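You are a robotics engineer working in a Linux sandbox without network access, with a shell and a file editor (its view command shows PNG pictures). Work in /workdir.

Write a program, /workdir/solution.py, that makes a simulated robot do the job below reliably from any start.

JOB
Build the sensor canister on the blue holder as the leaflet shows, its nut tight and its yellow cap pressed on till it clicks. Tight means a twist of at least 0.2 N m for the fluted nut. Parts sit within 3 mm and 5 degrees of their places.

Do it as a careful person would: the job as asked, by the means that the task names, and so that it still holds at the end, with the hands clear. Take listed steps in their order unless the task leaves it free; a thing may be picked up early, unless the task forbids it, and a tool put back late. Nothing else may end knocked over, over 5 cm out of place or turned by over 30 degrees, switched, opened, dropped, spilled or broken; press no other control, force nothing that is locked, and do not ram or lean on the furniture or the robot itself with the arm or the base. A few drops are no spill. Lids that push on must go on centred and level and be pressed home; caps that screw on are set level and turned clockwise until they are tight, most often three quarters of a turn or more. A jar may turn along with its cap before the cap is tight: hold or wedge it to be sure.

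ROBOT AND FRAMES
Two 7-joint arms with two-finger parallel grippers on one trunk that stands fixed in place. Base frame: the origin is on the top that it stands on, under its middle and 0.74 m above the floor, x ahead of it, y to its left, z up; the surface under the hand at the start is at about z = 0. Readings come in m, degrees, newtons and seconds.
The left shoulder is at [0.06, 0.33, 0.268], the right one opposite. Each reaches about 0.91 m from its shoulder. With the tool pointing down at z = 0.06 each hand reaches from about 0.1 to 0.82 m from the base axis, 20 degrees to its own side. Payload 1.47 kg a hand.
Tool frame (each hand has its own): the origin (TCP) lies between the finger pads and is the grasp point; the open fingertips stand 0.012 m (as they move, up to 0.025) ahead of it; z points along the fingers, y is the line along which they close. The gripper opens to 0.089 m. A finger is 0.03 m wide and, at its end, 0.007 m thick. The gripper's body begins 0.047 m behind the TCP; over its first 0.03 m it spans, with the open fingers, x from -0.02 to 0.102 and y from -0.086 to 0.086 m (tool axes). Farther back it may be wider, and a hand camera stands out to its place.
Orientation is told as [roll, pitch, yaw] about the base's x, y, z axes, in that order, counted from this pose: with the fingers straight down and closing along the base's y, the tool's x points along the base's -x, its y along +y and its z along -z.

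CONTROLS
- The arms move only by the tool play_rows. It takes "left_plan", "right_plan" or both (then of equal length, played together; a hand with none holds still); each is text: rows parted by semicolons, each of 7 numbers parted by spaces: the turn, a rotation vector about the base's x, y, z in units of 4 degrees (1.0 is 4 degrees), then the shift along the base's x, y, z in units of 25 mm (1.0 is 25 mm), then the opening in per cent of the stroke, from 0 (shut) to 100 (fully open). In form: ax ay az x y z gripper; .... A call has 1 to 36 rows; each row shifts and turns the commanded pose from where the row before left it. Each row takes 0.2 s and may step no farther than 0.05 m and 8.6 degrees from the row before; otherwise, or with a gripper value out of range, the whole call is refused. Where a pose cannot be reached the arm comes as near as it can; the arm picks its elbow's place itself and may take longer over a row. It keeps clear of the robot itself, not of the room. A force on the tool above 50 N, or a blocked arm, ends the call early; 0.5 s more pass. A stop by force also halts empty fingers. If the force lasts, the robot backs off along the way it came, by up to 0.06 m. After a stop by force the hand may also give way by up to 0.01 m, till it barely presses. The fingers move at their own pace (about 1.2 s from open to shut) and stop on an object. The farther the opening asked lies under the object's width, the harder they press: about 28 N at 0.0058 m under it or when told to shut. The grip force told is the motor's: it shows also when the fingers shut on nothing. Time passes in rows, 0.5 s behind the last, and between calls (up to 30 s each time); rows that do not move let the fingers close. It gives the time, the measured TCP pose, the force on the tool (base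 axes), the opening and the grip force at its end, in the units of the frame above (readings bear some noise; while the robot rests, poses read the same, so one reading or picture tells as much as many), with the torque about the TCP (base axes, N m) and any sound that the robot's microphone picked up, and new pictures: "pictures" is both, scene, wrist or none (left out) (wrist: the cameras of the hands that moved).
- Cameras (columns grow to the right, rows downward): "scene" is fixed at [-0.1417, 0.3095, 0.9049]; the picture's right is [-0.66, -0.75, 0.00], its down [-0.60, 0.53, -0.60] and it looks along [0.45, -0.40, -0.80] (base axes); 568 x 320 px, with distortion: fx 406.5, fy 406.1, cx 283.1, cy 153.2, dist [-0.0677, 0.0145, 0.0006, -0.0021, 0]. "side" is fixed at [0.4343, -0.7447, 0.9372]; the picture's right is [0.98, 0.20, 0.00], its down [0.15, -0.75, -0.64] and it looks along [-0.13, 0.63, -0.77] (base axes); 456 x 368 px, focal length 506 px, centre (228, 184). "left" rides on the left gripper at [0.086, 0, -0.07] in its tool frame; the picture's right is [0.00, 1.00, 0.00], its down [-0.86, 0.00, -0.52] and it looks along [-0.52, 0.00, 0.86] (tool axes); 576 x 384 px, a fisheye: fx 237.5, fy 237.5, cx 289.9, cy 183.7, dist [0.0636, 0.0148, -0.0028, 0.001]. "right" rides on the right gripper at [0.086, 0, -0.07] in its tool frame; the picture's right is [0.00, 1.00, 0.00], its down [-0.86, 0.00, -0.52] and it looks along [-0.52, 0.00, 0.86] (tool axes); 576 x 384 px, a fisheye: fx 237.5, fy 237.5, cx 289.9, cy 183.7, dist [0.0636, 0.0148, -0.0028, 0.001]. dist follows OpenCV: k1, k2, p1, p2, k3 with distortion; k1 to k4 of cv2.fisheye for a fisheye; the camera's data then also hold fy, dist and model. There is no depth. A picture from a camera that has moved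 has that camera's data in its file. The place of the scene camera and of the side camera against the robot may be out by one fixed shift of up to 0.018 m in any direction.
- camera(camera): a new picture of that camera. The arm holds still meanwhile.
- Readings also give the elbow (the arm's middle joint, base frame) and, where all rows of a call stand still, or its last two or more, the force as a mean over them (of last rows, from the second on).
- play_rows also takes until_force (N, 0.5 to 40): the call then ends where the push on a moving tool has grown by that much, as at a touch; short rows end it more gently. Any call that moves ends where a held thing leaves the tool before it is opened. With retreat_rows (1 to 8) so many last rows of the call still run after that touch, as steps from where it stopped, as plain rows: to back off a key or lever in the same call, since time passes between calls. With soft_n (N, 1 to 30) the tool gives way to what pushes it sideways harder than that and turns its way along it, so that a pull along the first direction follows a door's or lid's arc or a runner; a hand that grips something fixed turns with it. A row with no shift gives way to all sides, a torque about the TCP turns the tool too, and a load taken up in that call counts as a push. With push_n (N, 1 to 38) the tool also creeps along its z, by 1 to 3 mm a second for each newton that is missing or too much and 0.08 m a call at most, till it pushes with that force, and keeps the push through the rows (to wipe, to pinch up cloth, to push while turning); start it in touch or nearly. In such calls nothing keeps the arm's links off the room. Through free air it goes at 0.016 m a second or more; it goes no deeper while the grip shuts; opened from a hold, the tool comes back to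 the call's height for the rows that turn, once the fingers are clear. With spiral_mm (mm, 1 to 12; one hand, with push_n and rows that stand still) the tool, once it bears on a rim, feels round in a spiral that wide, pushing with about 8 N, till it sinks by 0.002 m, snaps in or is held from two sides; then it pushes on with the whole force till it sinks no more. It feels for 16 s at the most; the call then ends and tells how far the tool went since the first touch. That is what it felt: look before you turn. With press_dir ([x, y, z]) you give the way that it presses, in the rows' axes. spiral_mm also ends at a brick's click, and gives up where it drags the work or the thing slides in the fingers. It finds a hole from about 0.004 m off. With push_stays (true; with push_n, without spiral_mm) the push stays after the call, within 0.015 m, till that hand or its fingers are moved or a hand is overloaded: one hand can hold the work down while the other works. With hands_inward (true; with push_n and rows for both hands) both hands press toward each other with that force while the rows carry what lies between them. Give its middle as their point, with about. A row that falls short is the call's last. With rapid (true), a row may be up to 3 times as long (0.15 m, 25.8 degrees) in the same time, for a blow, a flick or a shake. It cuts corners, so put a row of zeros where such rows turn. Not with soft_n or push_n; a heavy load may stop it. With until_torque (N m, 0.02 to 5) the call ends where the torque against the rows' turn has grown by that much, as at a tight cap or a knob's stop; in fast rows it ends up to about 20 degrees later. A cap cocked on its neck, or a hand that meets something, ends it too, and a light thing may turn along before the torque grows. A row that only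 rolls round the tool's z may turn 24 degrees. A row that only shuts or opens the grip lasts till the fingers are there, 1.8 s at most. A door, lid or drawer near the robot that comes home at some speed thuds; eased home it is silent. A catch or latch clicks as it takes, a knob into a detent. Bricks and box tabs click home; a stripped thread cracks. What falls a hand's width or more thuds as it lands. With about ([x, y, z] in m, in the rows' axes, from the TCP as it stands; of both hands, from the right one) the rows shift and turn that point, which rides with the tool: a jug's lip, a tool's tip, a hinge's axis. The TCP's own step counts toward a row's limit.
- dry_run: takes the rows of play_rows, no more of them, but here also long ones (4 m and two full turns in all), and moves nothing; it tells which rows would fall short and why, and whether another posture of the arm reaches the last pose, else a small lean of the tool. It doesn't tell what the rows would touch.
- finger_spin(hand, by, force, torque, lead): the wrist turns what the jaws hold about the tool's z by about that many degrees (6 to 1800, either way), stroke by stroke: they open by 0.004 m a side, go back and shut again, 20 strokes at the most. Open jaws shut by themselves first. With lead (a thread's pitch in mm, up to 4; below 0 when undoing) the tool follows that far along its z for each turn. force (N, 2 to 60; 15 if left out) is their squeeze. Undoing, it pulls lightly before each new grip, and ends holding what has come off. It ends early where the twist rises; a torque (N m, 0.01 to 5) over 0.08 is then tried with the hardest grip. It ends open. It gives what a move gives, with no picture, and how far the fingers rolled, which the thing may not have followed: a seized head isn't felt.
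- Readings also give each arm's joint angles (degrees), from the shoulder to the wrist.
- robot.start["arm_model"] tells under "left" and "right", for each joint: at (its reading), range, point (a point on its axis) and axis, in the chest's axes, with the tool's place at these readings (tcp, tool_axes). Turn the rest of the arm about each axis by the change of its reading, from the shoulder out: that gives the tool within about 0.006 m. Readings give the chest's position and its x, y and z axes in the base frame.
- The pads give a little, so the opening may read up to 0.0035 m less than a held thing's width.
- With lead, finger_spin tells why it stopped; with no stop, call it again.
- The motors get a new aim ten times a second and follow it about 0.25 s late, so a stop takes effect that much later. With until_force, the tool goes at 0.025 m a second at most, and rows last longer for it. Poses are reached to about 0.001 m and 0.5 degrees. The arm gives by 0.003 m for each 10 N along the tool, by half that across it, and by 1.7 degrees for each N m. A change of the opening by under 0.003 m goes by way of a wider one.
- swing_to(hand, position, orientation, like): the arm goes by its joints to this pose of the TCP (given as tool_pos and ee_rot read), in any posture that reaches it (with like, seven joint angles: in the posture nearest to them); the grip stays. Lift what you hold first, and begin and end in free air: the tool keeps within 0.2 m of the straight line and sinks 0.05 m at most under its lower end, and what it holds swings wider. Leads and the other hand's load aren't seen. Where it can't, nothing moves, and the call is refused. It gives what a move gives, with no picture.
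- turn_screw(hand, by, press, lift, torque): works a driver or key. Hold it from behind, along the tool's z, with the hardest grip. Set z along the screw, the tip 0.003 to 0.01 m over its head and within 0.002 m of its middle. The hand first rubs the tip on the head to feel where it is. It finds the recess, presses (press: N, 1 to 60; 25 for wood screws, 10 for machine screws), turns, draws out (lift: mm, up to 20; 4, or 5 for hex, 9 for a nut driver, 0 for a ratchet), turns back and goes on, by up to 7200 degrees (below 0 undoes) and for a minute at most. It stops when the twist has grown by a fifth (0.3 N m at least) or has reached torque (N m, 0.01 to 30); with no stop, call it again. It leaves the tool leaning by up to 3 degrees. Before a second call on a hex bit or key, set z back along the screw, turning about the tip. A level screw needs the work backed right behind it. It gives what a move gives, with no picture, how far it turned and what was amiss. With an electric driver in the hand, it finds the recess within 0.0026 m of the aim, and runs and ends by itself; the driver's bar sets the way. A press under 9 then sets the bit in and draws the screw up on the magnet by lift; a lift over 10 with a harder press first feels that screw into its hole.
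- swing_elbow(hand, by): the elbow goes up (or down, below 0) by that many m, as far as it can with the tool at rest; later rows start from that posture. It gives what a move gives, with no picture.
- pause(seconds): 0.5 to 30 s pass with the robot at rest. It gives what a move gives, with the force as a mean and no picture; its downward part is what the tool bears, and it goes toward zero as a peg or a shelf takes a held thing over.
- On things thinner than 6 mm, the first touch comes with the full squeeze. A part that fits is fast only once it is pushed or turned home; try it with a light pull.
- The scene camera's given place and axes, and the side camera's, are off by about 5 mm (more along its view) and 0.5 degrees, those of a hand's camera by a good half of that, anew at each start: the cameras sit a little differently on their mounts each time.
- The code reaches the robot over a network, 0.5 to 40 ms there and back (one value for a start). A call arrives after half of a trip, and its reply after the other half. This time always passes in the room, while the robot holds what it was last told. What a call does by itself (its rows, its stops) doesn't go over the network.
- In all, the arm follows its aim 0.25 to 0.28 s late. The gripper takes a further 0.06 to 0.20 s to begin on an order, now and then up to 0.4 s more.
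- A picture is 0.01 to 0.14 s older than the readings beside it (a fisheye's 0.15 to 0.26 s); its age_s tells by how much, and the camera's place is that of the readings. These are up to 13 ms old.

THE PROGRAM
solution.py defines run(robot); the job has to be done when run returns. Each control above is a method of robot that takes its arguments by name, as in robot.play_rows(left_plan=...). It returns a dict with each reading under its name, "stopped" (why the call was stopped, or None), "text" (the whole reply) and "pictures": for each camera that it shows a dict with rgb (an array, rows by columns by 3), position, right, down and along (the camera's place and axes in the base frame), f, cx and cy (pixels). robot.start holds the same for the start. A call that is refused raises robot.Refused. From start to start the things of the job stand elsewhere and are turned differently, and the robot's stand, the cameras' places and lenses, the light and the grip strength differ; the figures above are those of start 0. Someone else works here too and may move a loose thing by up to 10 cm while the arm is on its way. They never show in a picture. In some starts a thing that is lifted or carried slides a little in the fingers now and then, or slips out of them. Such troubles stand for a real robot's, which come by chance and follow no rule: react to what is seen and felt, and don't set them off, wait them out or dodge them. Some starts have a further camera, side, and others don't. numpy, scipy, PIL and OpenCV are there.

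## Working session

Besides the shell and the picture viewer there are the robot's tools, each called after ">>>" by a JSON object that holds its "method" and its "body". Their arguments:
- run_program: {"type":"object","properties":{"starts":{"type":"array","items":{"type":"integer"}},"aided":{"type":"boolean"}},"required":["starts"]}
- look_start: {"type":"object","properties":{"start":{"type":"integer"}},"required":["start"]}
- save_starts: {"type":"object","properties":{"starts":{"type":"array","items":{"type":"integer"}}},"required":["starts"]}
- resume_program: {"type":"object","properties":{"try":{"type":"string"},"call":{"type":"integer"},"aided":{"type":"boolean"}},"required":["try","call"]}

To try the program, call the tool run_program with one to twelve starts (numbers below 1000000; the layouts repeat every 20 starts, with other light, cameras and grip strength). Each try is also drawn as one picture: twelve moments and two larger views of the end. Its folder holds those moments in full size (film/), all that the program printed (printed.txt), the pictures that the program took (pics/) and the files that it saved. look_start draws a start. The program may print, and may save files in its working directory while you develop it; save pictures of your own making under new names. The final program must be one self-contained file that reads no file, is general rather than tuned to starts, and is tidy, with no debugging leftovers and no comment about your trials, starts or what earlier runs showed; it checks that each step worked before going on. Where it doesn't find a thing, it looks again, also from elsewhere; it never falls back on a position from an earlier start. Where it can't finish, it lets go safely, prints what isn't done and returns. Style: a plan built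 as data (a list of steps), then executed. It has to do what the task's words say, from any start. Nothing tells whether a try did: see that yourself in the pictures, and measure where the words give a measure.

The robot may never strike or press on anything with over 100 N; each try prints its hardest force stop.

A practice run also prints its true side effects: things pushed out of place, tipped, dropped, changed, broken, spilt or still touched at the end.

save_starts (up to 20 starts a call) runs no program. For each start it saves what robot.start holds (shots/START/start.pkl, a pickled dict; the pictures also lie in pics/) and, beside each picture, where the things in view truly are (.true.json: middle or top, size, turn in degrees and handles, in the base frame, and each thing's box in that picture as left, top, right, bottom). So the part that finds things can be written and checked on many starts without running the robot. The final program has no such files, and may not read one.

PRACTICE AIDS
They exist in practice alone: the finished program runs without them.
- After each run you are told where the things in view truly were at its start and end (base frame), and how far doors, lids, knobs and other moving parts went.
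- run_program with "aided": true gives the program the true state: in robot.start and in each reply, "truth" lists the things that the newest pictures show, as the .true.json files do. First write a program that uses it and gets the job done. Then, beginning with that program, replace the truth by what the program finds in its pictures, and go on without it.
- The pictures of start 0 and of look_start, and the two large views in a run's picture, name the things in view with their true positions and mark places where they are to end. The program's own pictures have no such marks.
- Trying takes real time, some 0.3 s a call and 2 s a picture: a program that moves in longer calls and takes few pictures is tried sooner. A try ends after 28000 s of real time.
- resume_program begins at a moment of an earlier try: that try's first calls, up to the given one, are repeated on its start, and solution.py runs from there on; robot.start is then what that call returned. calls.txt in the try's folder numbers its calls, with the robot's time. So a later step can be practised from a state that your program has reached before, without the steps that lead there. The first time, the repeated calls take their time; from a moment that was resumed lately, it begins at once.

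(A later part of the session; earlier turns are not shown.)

View /workdir/tmp/all_scene_0.png

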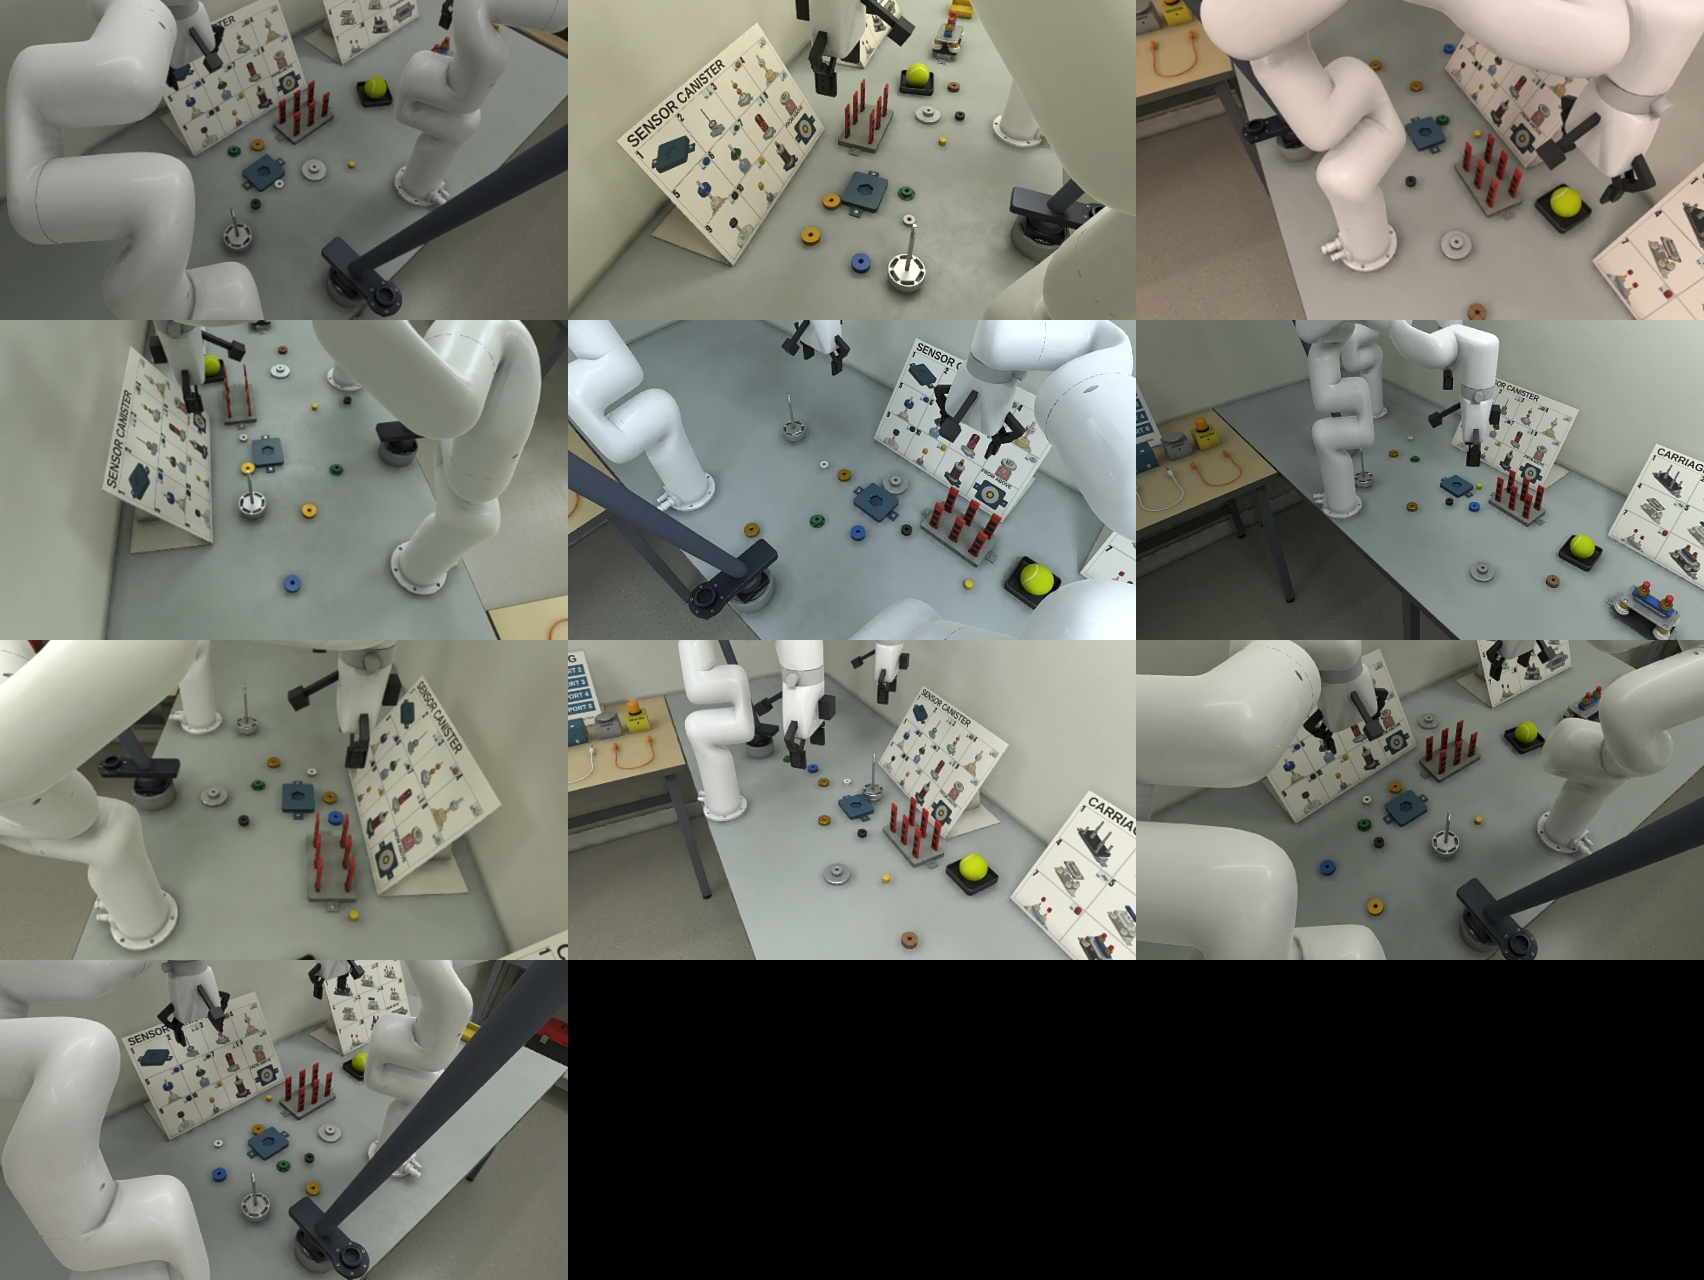

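View /workdir/tmp/all_scene_10.png

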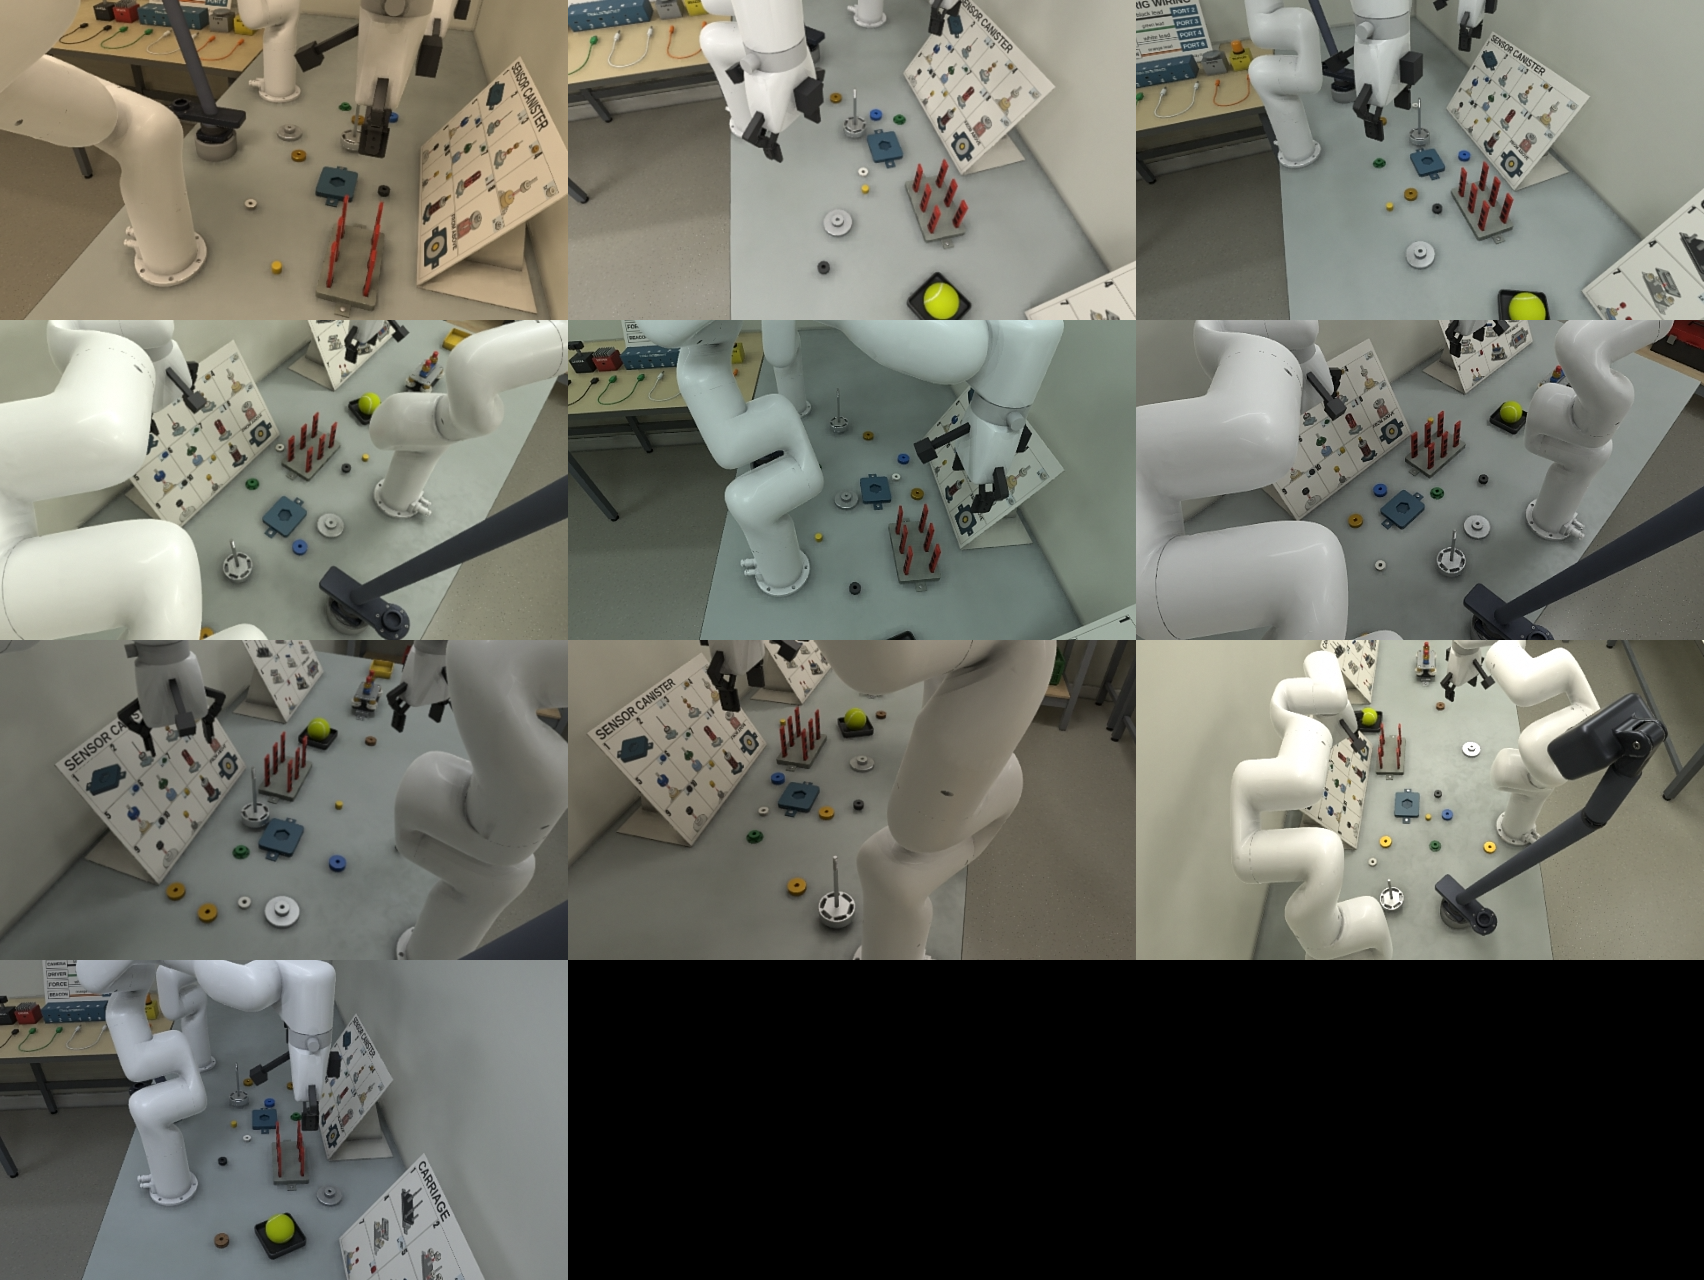

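```bash
cd /workdir; cat > tmp/a.py <<'E'
import pickle, json, numpy as np, cv2
for n in range(20):
    s=pickle.load(open(f'shots/{n}/start.pkl','rb'))
    th={}
    for c in s['pictures']:
        for t in json.load(open(f'shots/{n}/pics/000_{c}.true.json'))['things']:
            th[(t['name'],tuple(t['centre']))]=t
    st=[k[1][:2] for k in th if k[0]=='force stave']
    print(n, 'L',s['left_tool_pos'],'R', s['right_tool_pos'], 'rack',np.mean(st,0).round(3), len(st), [th[k]['yaw'] for k in th if k[0]=='force stave'][0], s['arm_model']['left']['point'][0], s['arm_model']['right']['point'][0])
    print('    ',' '.join(f"{k[0].split()[-1]}({k[1][0]:.2f},{k[1][1]:.2f})" for k in sorted(th) if k[0]!='force stave'))
E
python3 tmp/a.py
```

```text
0 L [0.4618, 0.0328, 0.3393] R [0.2723, -0.6698, 0.2534] rack [ 0.422 -0.255] 6 -90.0 [0.06, 0.33, 0.0] [0.06, -0.33, 0.0]
     disc(0.37,0.22) disc(0.44,-0.10) foot(0.25,0.12) lid(0.28,-0.16) nut(0.29,0.03) board(0.47,-0.04) cap(0.22,-0.24) spacer(0.30,-0.06) battery(0.35,0.29) cap(0.31,-0.70)
1 L [0.3868, 0.0596, 0.3365] R [0.4483, -0.3314, 0.283] rack [ 0.422 -0.205] 6 -90.0 [0.06, 0.33, 0.0] [0.06, -0.33, 0.0]
     disc(0.41,0.05) disc(0.42,0.14) foot(0.22,0.17) lid(0.29,-0.31) nut(0.21,-0.33) board(0.27,-0.03) cap(0.23,-0.22) spacer(0.25,0.04) battery(0.31,0.17) ball(0.35,-0.44)
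2 L [0.3879, -0.0533, 0.3295] R [0.357, -0.532, 0.342] rack [ 0.372 -0.305] 6 -90.0 [0.06, 0.33, 0.0] [0.06, -0.33, 0.0]
     disc(0.29,0.21) disc(0.36,0.08) foot(0.21,-0.03) lid(0.23,-0.41) nut(0.21,-0.23) leaflet(0.57,-0.10) board(0.37,-0.07) cap(0.43,-0.16) spacer(0.18,0.13) battery(0.53,0.19)
3 L [0.5017, 0.0073, 0.2988] R [0.441, -0.4647, 0.2567] rack [ 0.422 -0.255] 6 -90.0 [0.06, 0.33, 0.0] [0.06, -0.33, 0.0]
     disc(0.28,0.15) disc(0.42,0.00) foot(0.41,0.12) lid(0.27,-0.39) nut(0.09,-0.22) board(0.18,0.03) cap(0.19,-0.21) spacer(0.42,-0.11) battery(0.35,0.32) ball(0.50,-0.42)
4 L [0.4516, 0.2157, 0.2534] R [0.4163, -0.2026, 0.3011] rack [ 0.422 -0.255] 6 -90.0 [0.06, 0.33, 0.0] [0.06, -0.33, 0.0]
     disc(0.09,0.12) disc(0.37,0.07) foot(0.38,0.28) lid(0.44,-0.05) nut(0.34,-0.16) leaflet(0.62,-0.11) board(0.22,0.02) cap(0.32,-0.34) spacer(0.36,0.13) battery(0.26,-0.08)
5 L [0.3871, -0.059, 0.3284] R [0.4474, -0.4841, 0.3234] rack [ 0.62  -0.306] 6 -45.0 [0.06, 0.33, 0.0] [0.06, -0.33, 0.0]
     disc(0.19,-0.01) disc(0.28,-0.33) foot(0.11,-0.20) lid(0.49,-0.58) nut(0.41,-0.30) leaflet(0.63,-0.01) board(0.28,-0.04) cap(0.51,-0.21) spacer(0.25,0.10) battery(0.48,-0.32)
6 L [0.3986, 0.2348, 0.3134] R [0.434, -0.1603, 0.3021] rack [ 0.422 -0.205] 6 -90.0 [0.06, 0.33, 0.0] [0.06, -0.33, 0.0]
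     disc(0.29,0.14) disc(0.44,0.00) foot(0.21,0.30) lid(0.15,0.00) nut(0.23,-0.08) leaflet(0.60,-0.06) board(0.25,0.05) cap(0.46,-0.32) spacer(0.40,0.10) battery(0.45,-0.07)
7 L [0.4624, -0.0189, 0.2935] R [0.4122, -0.4753, 0.3427] rack [ 0.62  -0.306] 6 -45.0 [0.06, 0.33, 0.0] [0.06, -0.33, 0.0]
     disc(0.29,-0.12) disc(0.36,-0.30) foot(0.46,-0.13) lid(0.47,-0.48) nut(0.48,-0.32) leaflet(0.64,-0.04) board(0.12,-0.02) cap(0.59,-0.46) spacer(0.36,-0.09) battery(0.23,-0.05)
8 L [0.3885, 0.0483, 0.3031] R [0.3848, -0.3888, 0.2883] rack [ 0.422 -0.255] 6 -90.0 [0.06, 0.33, 0.0] [0.06, -0.33, 0.0]
     disc(0.18,0.16) disc(0.43,-0.07) foot(0.20,-0.06) lid(0.59,-0.31) nut(0.31,0.07) board(0.38,0.07) cap(0.21,-0.18) spacer(0.44,0.02) battery(0.33,0.20) ball(0.35,-0.50)
9 L [0.462, -0.0284, 0.3133] R [0.467, -0.4584, 0.292] rack [ 0.372 -0.305] 6 -90.0 [0.06, 0.33, 0.0] [0.06, -0.33, 0.0]
     disc(0.12,-0.10) disc(0.36,-0.11) foot(0.16,0.05) lid(0.23,-0.26) nut(0.20,-0.15) leaflet(0.59,-0.10) board(0.22,-0.09) cap(0.45,-0.21) spacer(0.39,0.01) battery(0.30,0.06)
10 L [0.4476, 0.1177, 0.2577] R [0.3743, -0.2716, 0.3009] rack [ 0.372 -0.255] 6 -90.0 [0.06, 0.33, 0.0] [0.06, -0.33, 0.0]
     disc(0.20,0.03) disc(0.31,0.23) foot(0.32,0.12) lid(0.15,0.12) nut(0.41,-0.05) leaflet(0.58,-0.06) board(0.27,0.30) cap(0.25,-0.30) spacer(0.15,-0.17) battery(0.40,0.27)
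11 L [0.4619, -0.0251, 0.3032] R [0.4041, -0.4973, 0.3192] rack [ 0.62  -0.306] 6 -45.0 [0.06, 0.33, 0.0] [0.06, -0.33, 0.0]
     disc(0.10,-0.17) disc(0.21,-0.12) foot(0.33,-0.20) lid(0.45,-0.46) nut(0.49,-0.57) leaflet(0.55,0.03) board(0.41,-0.09) cap(0.46,-0.35) spacer(0.42,-0.31) battery(0.35,-0.12)
12 L [0.4628, -0.0054, 0.3052] R [0.4565, -0.4432, 0.3307] rack [ 0.62  -0.306] 6 -45.0 [0.06, 0.33, 0.0] [0.06, -0.33, 0.0]
     disc(0.21,-0.09) disc(0.44,-0.34) foot(0.36,-0.12) lid(0.54,-0.49) nut(0.52,-0.35) leaflet(0.60,0.01) board(0.30,-0.27) cap(0.41,-0.40) spacer(0.27,0.05) battery(0.52,-0.14)
13 L [0.4629, -0.0011, 0.3191] R [0.3189, -0.4948, 0.2556] rack [ 0.322 -0.305] 6 -90.0 [0.06, 0.33, 0.0] [0.06, -0.33, 0.0]
     disc(0.21,0.23) disc(0.41,0.16) foot(0.25,0.08) lid(0.15,-0.15) nut(0.22,-0.32) board(0.39,-0.13) cap(0.20,-0.39) spacer(0.41,-0.27) battery(0.18,-0.06) ball(0.29,-0.56)
14 L [0.5144, 0.0947, 0.2787] R [0.4205, -0.362, 0.301] rack [ 0.372 -0.305] 6 -90.0 [0.06, 0.33, 0.0] [0.06, -0.33, 0.0]
     disc(0.32,0.14) disc(0.42,-0.12) foot(0.22,0.20) lid(0.22,-0.13) nut(0.22,-0.39) leaflet(0.59,-0.10) board(0.14,0.01) cap(0.14,-0.25) spacer(0.38,-0.06) battery(0.41,0.02)
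15 L [0.4622, 0.0266, 0.3395] R [0.4524, -0.4538, 0.28] rack [ 0.422 -0.305] 6 -90.0 [0.06, 0.33, 0.0] [0.06, -0.33, 0.0]
     disc(0.18,0.19) disc(0.42,0.01) foot(0.17,-0.06) lid(0.18,-0.18) nut(0.26,-0.31) board(0.33,-0.20) cap(0.52,-0.39) spacer(0.29,0.05) battery(0.44,-0.10) ball(0.34,-0.56)
16 L [0.4621, -0.0306, 0.29] R [0.4031, -0.4964, 0.2559] rack [ 0.62  -0.306] 6 -45.0 [0.06, 0.33, 0.0] [0.06, -0.33, 0.0]
     disc(0.31,-0.00) disc(0.38,0.04) foot(0.51,-0.18) lid(0.25,-0.13) nut(0.29,-0.43) leaflet(0.63,-0.01) board(0.43,-0.11) cap(0.47,-0.38) spacer(0.30,-0.07) battery(0.31,-0.28)
17 L [0.3831, 0.0817, 0.3408] R [0.423, -0.2706, 0.3053] rack [ 0.422 -0.255] 6 -90.0 [0.06, 0.33, 0.0] [0.06, -0.33, 0.0]
     disc(0.27,0.21) disc(0.28,-0.01) foot(0.17,0.25) lid(0.24,-0.23) nut(0.21,-0.06) board(0.41,0.10) cap(0.53,-0.38) spacer(0.42,0.02) battery(0.43,-0.11) ball(0.31,-0.41)
18 L [0.4628, -0.0011, 0.3161] R [0.4047, -0.4049, 0.3073] rack [ 0.549 -0.235] 6 -45.0 [0.06, 0.33, 0.0] [0.06, -0.33, 0.0]
     disc(0.07,-0.21) disc(0.30,0.00) foot(0.15,0.11) lid(0.38,-0.46) nut(0.32,-0.24) leaflet(0.56,-0.00) board(0.19,-0.10) cap(0.28,-0.15) spacer(0.28,0.08) battery(0.24,-0.20)
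19 L [0.3883, -0.0507, 0.3125] R [0.3907, -0.459, 0.3375] rack [ 0.372 -0.255] 6 -90.0 [0.06, 0.33, 0.0] [0.06, -0.33, 0.0]
     disc(0.25,0.17) disc(0.41,0.14) foot(0.22,0.06) lid(0.47,-0.39) nut(0.18,-0.24) leaflet(0.57,-0.04) board(0.41,-0.04) cap(0.21,-0.07) spacer(0.25,-0.14) battery(0.33,0.04)
```

View /workdir/tmp/all_left_0.png

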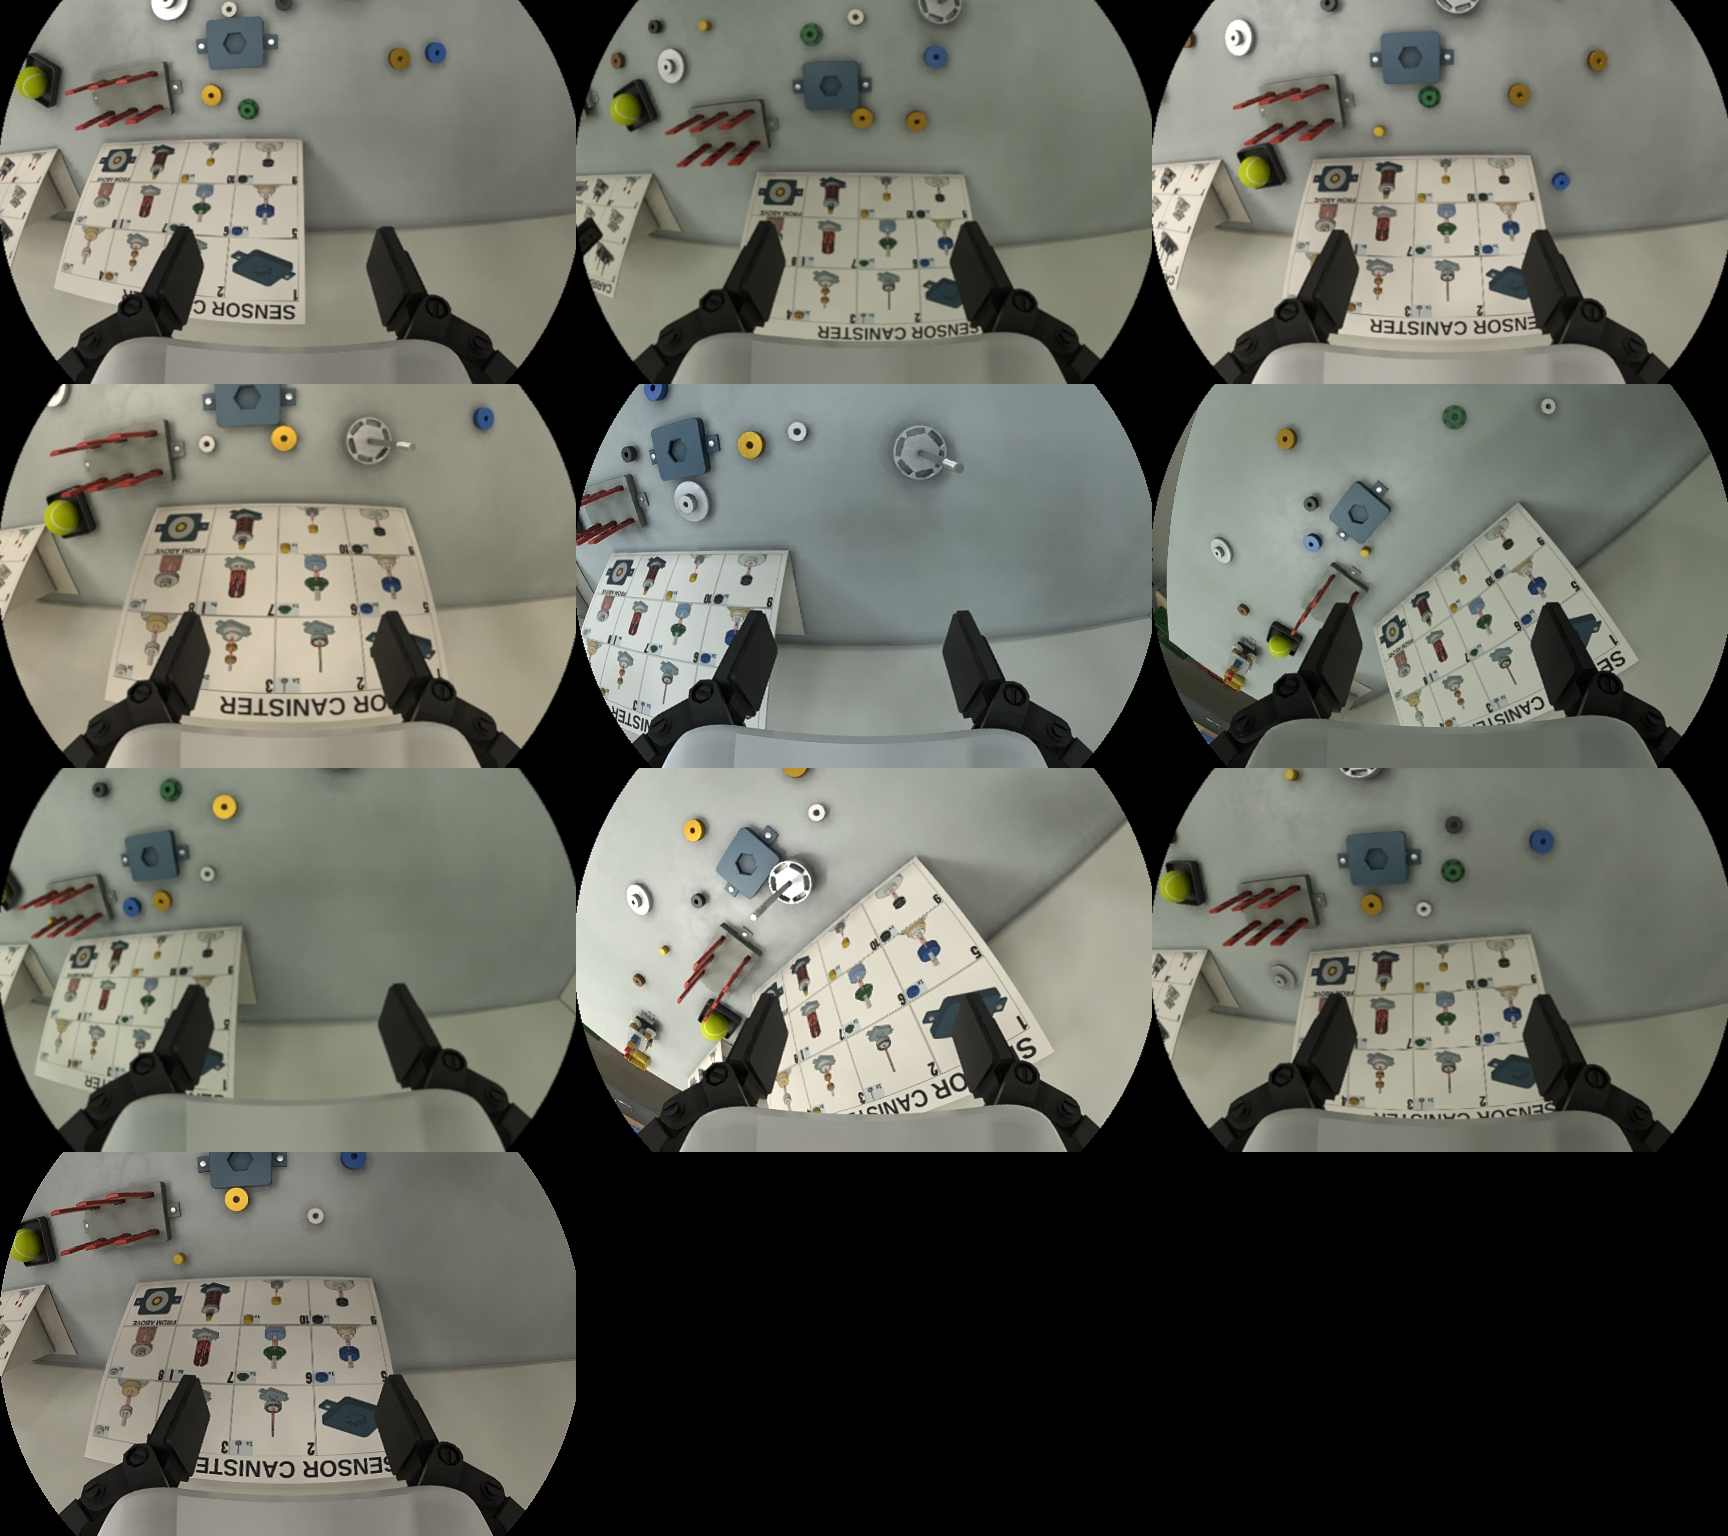

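>>> {"method": "look_start", "body": {"start": 1}}

```text
t: 0.0
left_tool_pos: [0.3868, 0.0596, 0.3365]
left_ee_rot: [-0.1, -0.1, -0.1]
left_force: [0.5, 1.3, -0.4]
left_torque: [-0.01, -0.01, 0.0]
left_finger_gap: 0.0888
left_finger_force: 0.1
left_joint angles: [36.0, -10.8, 3.2, 110.6, 0.7, 80.0, -141.0]
left_elbow: [0.056, 0.3289, 0.5649]
right_tool_pos: [0.4483, -0.3314, 0.283]
right_ee_rot: [0.0, 0.0, -0.1]
right_force: [0.2, 0.3, 1.0]
right_torque: [0.01, -0.05, 0.02]
right_finger_gap: 0.0889
right_finger_force: 0.0
right_joint angles: [66.8, -33.6, -53.7, 124.1, -27.0, 78.7, -156.0]
right_elbow: [0.0467, -0.4707, 0.5268]
chest position: [0.0001, 0.0, 0.268]
chest axes: [[1.0, -0.0004, 0.0], [0.0004, 1.0, 0.0], [0.0, 0.0, 1.0]]
pictures: runs/002_start1/pics/000_scene.png, runs/002_start1/pics/000_right.png, runs/002_start1/pics/000_left.png, runs/002_start1/pics/000_side.png
```

```bash
cd /workdir; cat > tmp/lib0.py <<'E'
import numpy as np, cv2, pickle, json
from scipy.spatial.transform import Rotation as Rot
R0=np.diag([-1.,1,-1])
def rpy2R(r): return Rot.from_euler('xyz',r,degrees=True).as_matrix()@R0
def R2rpy(R): return Rot.from_matrix(R@R0).as_euler('xyz',degrees=True)
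class Bot:
    def __init__(s,robot):
        s.r=robot; s.last=dict(robot.start); s.g={'left':100,'right':100}; s.n=0
    def pose(s,h): return np.array(s.last[h+'_tool_pos']), rpy2R(s.last[h+'_ee_rot'])
    def upd(s,r):
        s.last.update(r); return r
    def show(s,h,tag=''):
        l=s.last
        print(tag,'t',l['t'],l[h+'_tool_pos'],l[h+'_ee_rot'],'F',l[h+'_force'],'T',l[h+'_torque'],'gap',l[h+'_finger_gap'],l[h+'_finger_force'],l[h+'_joint angles'],l['stopped'])
    def move(s,h,p=None,R=None,g=None,step=0.04,ast=8,hold=0,**kw):
        p0,Rr=s.pose(h)
        if p is None:p=p0
        if R is None:R=Rr
        if g is not None:s.g[h]=g
        rv=Rot.from_matrix(R@Rr.T).as_rotvec(degrees=True); d=np.array(p)-p0
        n=max(1,int(np.ceil(max(np.linalg.norm(d)/step,np.linalg.norm(rv)/ast))))
        row=' '.join('%.5f'%v for v in [*(rv/n/4),*(d/n/0.025),s.g[h]])
        rows=[row]*n+['0 0 0 0 0 0 %.2f'%s.g[h]]*hold
        for i in range(0,len(rows),36):
            r=s.upd(s.r.play_rows(**{h+'_plan':';'.join(rows[i:i+36])},**kw))
        return r
    def pic(s,c,name=None):
        r=s.r.camera(camera=c); p=r['pictures'][c]
        if name: pickle.dump((p,{k:v for k,v in s.last.items() if k not in('pictures',)}),open(name+'.pkl','wb'))
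        return p
E
cat tmp/lib0.py > solution.py; cat >> solution.py <<'E'
def run(robot):
    b=Bot(robot)
    print(dir(robot))
    print(robot.start.get('truth'))
    h='left'
    R=rpy2R([0,-25,0])
    # leaflet plane
    nrm=np.array([-0.82,0,0.57]); up=np.array([0.57,0,0.82])
    c=np.array([0.57,-0.095,0.133])
    for u in (0.10,0.0,-0.04):
        for y in (0.15,0.05,-0.05,-0.15):
            cam=c+up*u+np.array([0,y,0])+nrm*0.165
            p=cam-R@np.array([0.086,0,-0.07])
            r=b.move(h,p,R,hold=2); b.show(h,str(p.round(4)))
            b.pic(h,'l_%d'%b.n); b.n+=1
    print(r['text']); print(r.keys())
E
```

```text
(no output)
```

>>> {"method": "run_program", "body": {"starts": [2], "aided": true}}

```text
start 2: the program ran to its end; ended at 21 s after 24 calls; force stops 0; side effects: none; picture: runs/003_start2/film.png
truly, at the start (base frame, m): canister foot middle [0.209, -0.03, 0.079], turned -70.0 degrees; ballast disc middle [0.364, 0.076, 0.006], turned 13.0 degrees; ballast disc middle [0.291, 0.215, 0.006], turned -37.0 degrees; nylon spacer middle [0.183, 0.127, 0.005], turned -40.0 degrees; ring battery middle [0.532, 0.192, 0.007], turned -3.0 degrees; logger board middle [0.372, -0.073, 0.006], turned 118.0 degrees; force stave middle [0.342, -0.25, 0.054], turned -90.0 degrees; force stave middle [0.342, -0.305, 0.054], turned -90.0 degrees; force stave middle [0.342, -0.36, 0.054], turned -90.0 degrees; force stave middle [0.402, -0.25, 0.054], turned -90.0 degrees; force stave middle [0.402, -0.305, 0.054], turned -90.0 degrees; force stave middle [0.402, -0.36, 0.054], turned -90.0 degrees; canister lid middle [0.229, -0.415, 0.012], turned 28.0 degrees; fluted nut middle [0.209, -0.225, 0.008], turned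 119.0 degrees; marker cap middle [0.427, -0.161, 0.008], turned -110.0 degrees; leaflet middle [0.574, -0.095, 0.133], turned -89.0 degrees
truly, at the end (base frame, m): canister foot middle [0.209, -0.03, 0.079], turned -70.0 degrees; ballast disc middle [0.364, 0.076, 0.006], turned 13.0 degrees; ballast disc middle [0.291, 0.215, 0.006], turned -37.0 degrees; nylon spacer middle [0.183, 0.127, 0.005], turned -40.0 degrees; ring battery middle [0.532, 0.192, 0.007], turned -3.0 degrees; logger board middle [0.372, -0.073, 0.006], turned 118.0 degrees; force stave middle [0.342, -0.25, 0.054], turned -90.0 degrees; force stave middle [0.342, -0.305, 0.054], turned -90.0 degrees; force stave middle [0.342, -0.36, 0.054], turned -90.0 degrees; force stave middle [0.402, -0.25, 0.054], turned -90.0 degrees; force stave middle [0.402, -0.305, 0.054], turned -90.0 degrees; force stave middle [0.402, -0.36, 0.054], turned -90.0 degrees; canister lid middle [0.229, -0.415, 0.012], turned 28.0 degrees; fluted nut middle [0.209, -0.225, 0.008], turned 119.0 degrees; marker cap middle [0.427, -0.161, 0.008], turned -110.0 degrees; leaflet middle [0.574, -0.095, 0.133], turned -89.0 degrees
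, -0.1] F [0.5, -0.6, 0.4] T [-0.01, 0.0, -0.05] gap 0.0888 0.1 [43.5, 16.5, -1.7, 107.4, -25.3, 39.8, -120.8] None
[ 0.5422 -0.145   0.2   ] t 12.4 [0.5439, -0.1455, 0.1985] [0.0, -25.0, -0.1] F [0.6, 0.1, 0.1] T [-0.03, -0.01, 0.0] gap 0.0888 0.0 [50.8, 30.9, -1.9, 85.9, -23.8, 48.9, -117.2] None
[ 0.5422 -0.245   0.2   ] t 14.0 [0.5413, -0.2436, 0.2028] [0.0, -25.0, -0.1] F [0.2, 0.0, -0.9] T [0.01, 0.01, -0.01] gap 0.0888 0.1 [55.7, 51.4, -0.2, 51.0, -22.5, 64.6, -117.0] None
[0.5194 0.055  0.1672] t 16.5 [0.5193, 0.0537, 0.1651] [0.0, -25.0, 0.0] F [0.5, -0.1, -1.1] T [0.0, 0.0, -0.03] gap 0.0888 0.0 [40.0, 5.9, -6.4, 128.2, -28.7, 27.7, -122.9] None
[ 0.5194 -0.045   0.1672] t 18.1 [0.5193, -0.0464, 0.1669] [-0.1, -25.0, 0.2] F [0.8, 0.0, -0.2] T [0.02, 0.02, -0.01] gap 0.0888 0.1 [48.4, 16.6, -5.5, 112.9, -27.3, 35.1, -116.1] None
[ 0.5194 -0.145   0.1672] t 19.6 [0.5184, -0.1431, 0.1674] [-0.1, -25.0, 0.2] F [0.3, -0.4, 0.7] T [-0.02, 0.03, -0.02] gap 0.0888 0.0 [52.6, 29.3, -2.3, 93.2, -26.3, 44.2, -112.2] None
[ 0.5194 -0.245   0.1672] t 21.2 [0.52, -0.2454, 0.1666] [0.0, -24.9, -0.2] F [0.1, 0.2, -0.4] T [0.0, 0.01, -0.01] gap 0.0888 0.0 [56.8, 48.7, 0.0, 61.3, -24.4, 58.2, -112.6] None
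t: 21.2
left_tool_pos: [0.52, -0.2454, 0.1666]
left_ee_rot: [0.0, -24.9, -0.2]
left_force: [0.1, 0.2, -0.4]
left_mean force: [-0.17, -0.32, 0.23]
left_torque: [0.0, 0.01, -0.01]
left_finger_gap: 0.0888
left_finger_force: 0.0
left_joint angles: [56.8, 48.7, 0.0, 61.3, -24.4, 58.2, -112.6]
left_elbow: [0.1978, 0.117, 0.4209]
right_tool_pos: [0.357, -0.5319, 0.3421]
right_ee_rot: [0.0, 0.0, -0.1]
right_force: [-0.7, -0.6, 0.0]
right_mean force: [0.09, -0.13, 0.25]
right_torque: [-0.02, -0.02, -0.03]
right_finger_gap: 0.0886
right_finger_force: 0.0
right_joint angles: [-54.9, -24.3, 16.3, 120.7, 6.7, 82.8, 139.3]
right_elbow: [0.0278, -0.2614, 0.5557]
left joints allow a turn about the tool's z of: [70.0, -310.0]
chest position: [0.0001, -0.0002, 0.2679]
chest axes: [[1.0, 0.0, 0.0], [0.0, 1.0, 0.0], [0.0, 0.0, 1.0]]
dict_keys(['stopped', 'text', 't', 'left_tool_pos', 'left_ee_rot', 'left_force', 'left_mean force', 'left_torque', 'left_finger_gap', 'left_finger_force', 'left_joint angles', 'left_elbow', 'right_tool_pos', 'right_ee_rot', 'right_force', 'right_mean force', 'right_torque', 'right_finger_gap', 'right_finger_force', 'right_joint angles', 'right_elbow', "left joints allow a turn about the tool's z of", 'chest position', 'chest axes', 'truth', 'pictures'])
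```

```bash
cd /workdir; ls runs/003_start2 runs/003_start2/pics; head -c 4000 runs/003_start2/printed.txt; cat runs/003_start2/calls.txt | head -5
```

```text
runs/003_start2:
calls.txt
film
film.png
l_0.pkl
l_1.pkl
l_10.pkl
l_11.pkl
l_2.pkl
l_3.pkl
l_4.pkl
l_5.pkl
l_6.pkl
l_7.pkl
l_8.pkl
l_9.pkl
pics
printed.txt
solution.py

runs/003_start2/pics:
000_left.json
000_left.png
000_right.json
000_right.png
000_scene.json
000_scene.png
000_side.json
000_side.png
002_left.json
002_left.png
004_left.json
004_left.png
007_left.json
007_left.png
009_left.json
009_left.png
011_left.json
011_left.png
014_left.json
014_left.png
016_left.json
016_left.png
018_left.json
018_left.png
021_left.json
021_left.png
023_left.json
023_left.png
025_left.json
025_left.png
027_left.json
027_left.png
['Refused', '__class__', '__delattr__', '__dict__', '__dir__', '__doc__', '__eq__', '__firstlineno__', '__format__', '__ge__', '__getattr__', '__getattribute__', '__getstate__', '__gt__', '__hash__', '__init__', '__init_subclass__', '__le__', '__lt__', '__module__', '__ne__', '__new__', '__reduce__', '__reduce_ex__', '__repr__', '__setattr__', '__sizeof__', '__static_attributes__', '__str__', '__subclasshook__', '__weakref__', '_answer', '_n', 'start']
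[{'name': 'canister foot', 'centre': [0.209, -0.03, 0.079], 'size': [0.066, 0.066, 0.157], 'yaw': -70.0, 'tilt': 0, 'foot_top_z': [0.0, 0.157]}, {'name': 'ballast disc', 'centre': [0.364, 0.076, 0.006], 'size': [0.036, 0.036, 0.012], 'yaw': 13.0, 'tilt': 0, 'foot_top_z': [0.0, 0.012]}, {'name': 'ballast disc', 'centre': [0.291, 0.215, 0.006], 'size': [0.036, 0.036, 0.012], 'yaw': -37.0, 'tilt': 0, 'foot_top_z': [0.0, 0.012]}, {'name': 'nylon spacer', 'centre': [0.183, 0.127, 0.005], 'size': [0.024, 0.024, 0.01], 'yaw': -40.0, 'tilt': 0, 'foot_top_z': [0.0, 0.01]}, {'name': 'ring battery', 'centre': [0.532, 0.192, 0.007], 'size': [0.036, 0.036, 0.014], 'yaw': -3.0, 'tilt': 0, 'foot_top_z': [0.0, 0.014]}, {'name': 'logger board', 'centre': [0.372, -0.073, 0.006], 'size': [0.038, 0.038, 0.012], 'yaw': 118.0, 'tilt': 0, 'foot_top_z': [0.0, 0.012]}, {'name': 'force stave', 'centre': [0.342, -0.25, 0.054], 'size': [0.021, 0.007, 0.1], 'yaw': -90.0, 'tilt': 0, 'foot_top_z': [0.004, 0.104]}, {'name': 'force stave', 'centre': [0.342, -0.305, 0.054], 'size': [0.021, 0.007, 0.1], 'yaw': -90.0, 'tilt': 0, 'foot_top_z': [0.004, 0.104]}, {'name': 'force stave', 'centre': [0.342, -0.36, 0.054], 'size': [0.021, 0.007, 0.1], 'yaw': -90.0, 'tilt': 0, 'foot_top_z': [0.004, 0.104]}, {'name': 'force stave', 'centre': [0.402, -0.25, 0.054], 'size': [0.021, 0.007, 0.1], 'yaw': -90.0, 'tilt': 0, 'foot_top_z': [0.004, 0.104]}, {'name': 'force stave', 'centre': [0.402, -0.305, 0.054], 'size': [0.021, 0.007, 0.1], 'yaw': -90.0, 'tilt': 0, 'foot_top_z': [0.004, 0.104]}, {'name': 'force stave', 'centre': [0.402, -0.36, 0.054], 'size': [0.021, 0.007, 0.1], 'yaw': -90.0, 'tilt': 0, 'foot_top_z': [0.004, 0.104]}, {'name': 'canister lid', 'centre': [0.229, -0.415, 0.012], 'size': [0.066, 0.066, 0.023],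 'yaw': 28.0, 'tilt': 0, 'foot_top_z': [0.0, 0.023]}, {'name': 'fluted nut', 'centre': [0.209, -0.225, 0.008], 'size': [0.026, 0.026, 0.016], 'yaw': 119.0, 'tilt': 0, 'foot_top_z': [0.0, 0.016]}, {'name': 'marker cap', 'centre': [0.427, -0.161, 0.008], 'size': [0.018, 0.018, 0.016], 'yaw': -110.0, 'tilt': 0, 'foot_top_z': [0.0, 0.016]}, {'name': 'leaflet', 'centre': [0.574, -0.095, 0.133], 'size': [0.42, 0.193, 0.265], 'yaw': -89.0, 'tilt': 0, 'foot_top_z': [0.0, 0.265]}]
[0.5992 0.055  0.282 ] t 2.4 [0.5996, 0.0571, 0.2813] [-0.2, -24.7, 0.0] F [0.0, 0.9, -0.2] T [0.04, 0.01, 0.0] gap 0.0888 0.0 [33.7, 9.3, -3.7, 104.6, -16.0, 45.5, -140.7] None
[ 0.5992 -0.045   0.282 ] t 4.0 [0.5989, -0.0466, 0.2813] [0.1, -25.3, 0.0] F [0.4, 0.0, -0.7] T [0.0, 0.01, -0.02] gap 0.0888 0.0 [39.8, 21.0, -0.5, 88.2, -19.9, 52.5, -130.9] None
[ 0.5992 -0.145   0.282 ] t 5.5 [0.5988, -0.1435, 0.2824] [0.1, -25.1, 0.0] F [-0.3, -0.3, -0.4] T [0.01, 0.02, 0.0] gap 0.0888 0.0 [47.2, 37.4, -1.1, 62.5, -19.4, 63.7, -127.4] None
[ 0.5992 -0.245   0.282 ] t 6.6 [0.6003, -0.1972, 0.2825] [0.1, -25.0, 0.0] F [0.1, 0.4, -0.1] T [0.02, 0.01, -0.02] gap 0.0888 0.1 [50.3, 60.8, -1.3, 21.9, -18.1, 81.1, -129.8] None
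[0.5422 0.055  0.2   ] t 9.3 [0.5401, 0.0516, 0.2006] [0.1, -25.0, 0.0] F [0.1, 0.4, -0.7] T [0.0, -0.01, -0.03] gap 0.0888 0.2 [38.8, 5.7, -5.6, 122.3, -24.3, 33.1, -128.4] None
[ 0.5422 -0.045   0.2   ] t 10.9 [0.5419, -0.0438, 0.2002] [0.0, -25.0, -0.1] F [0.5, -0.6, 0.4] T [-0.01, 0.0, -0.05] gap 0.0888 0.1 [43.5, 16.5, -1.7, 107.4, -25.3, 39.8, -120.8] None
[ 0.5422 -0.145   0.2   ] t 12.4 [0.5439, -0.1455, 0.1985] [0.0, -25.0, -0.1] F [0.6, 0.1, 0.1] T [-0.03, -0.01, 0.0] gap 0.0888 0.0 [50.8, 30.9, -1.9, 85.9, -23.8, 48.9, -1171 2.4 s play_rows
2 2.4 s camera
3 4.0 s play_rows
4 4.0 s camera
5 5.5 s play_rows
```

```bash
cd /workdir; cat > tmp/c.py <<'E'
import pickle, numpy as np, cv2
ims=[pickle.load(open(f'runs/003_start2/l_{i}.pkl','rb'))[0]['rgb'][::-1,::-1] for i in range(12)]
M=np.vstack([np.hstack(ims[i:i+3]) for i in range(0,12,3)])
cv2.imwrite('tmp/v.png',M[...,::-1])
E
python3 tmp/c.py
```

```text
(no output)
```

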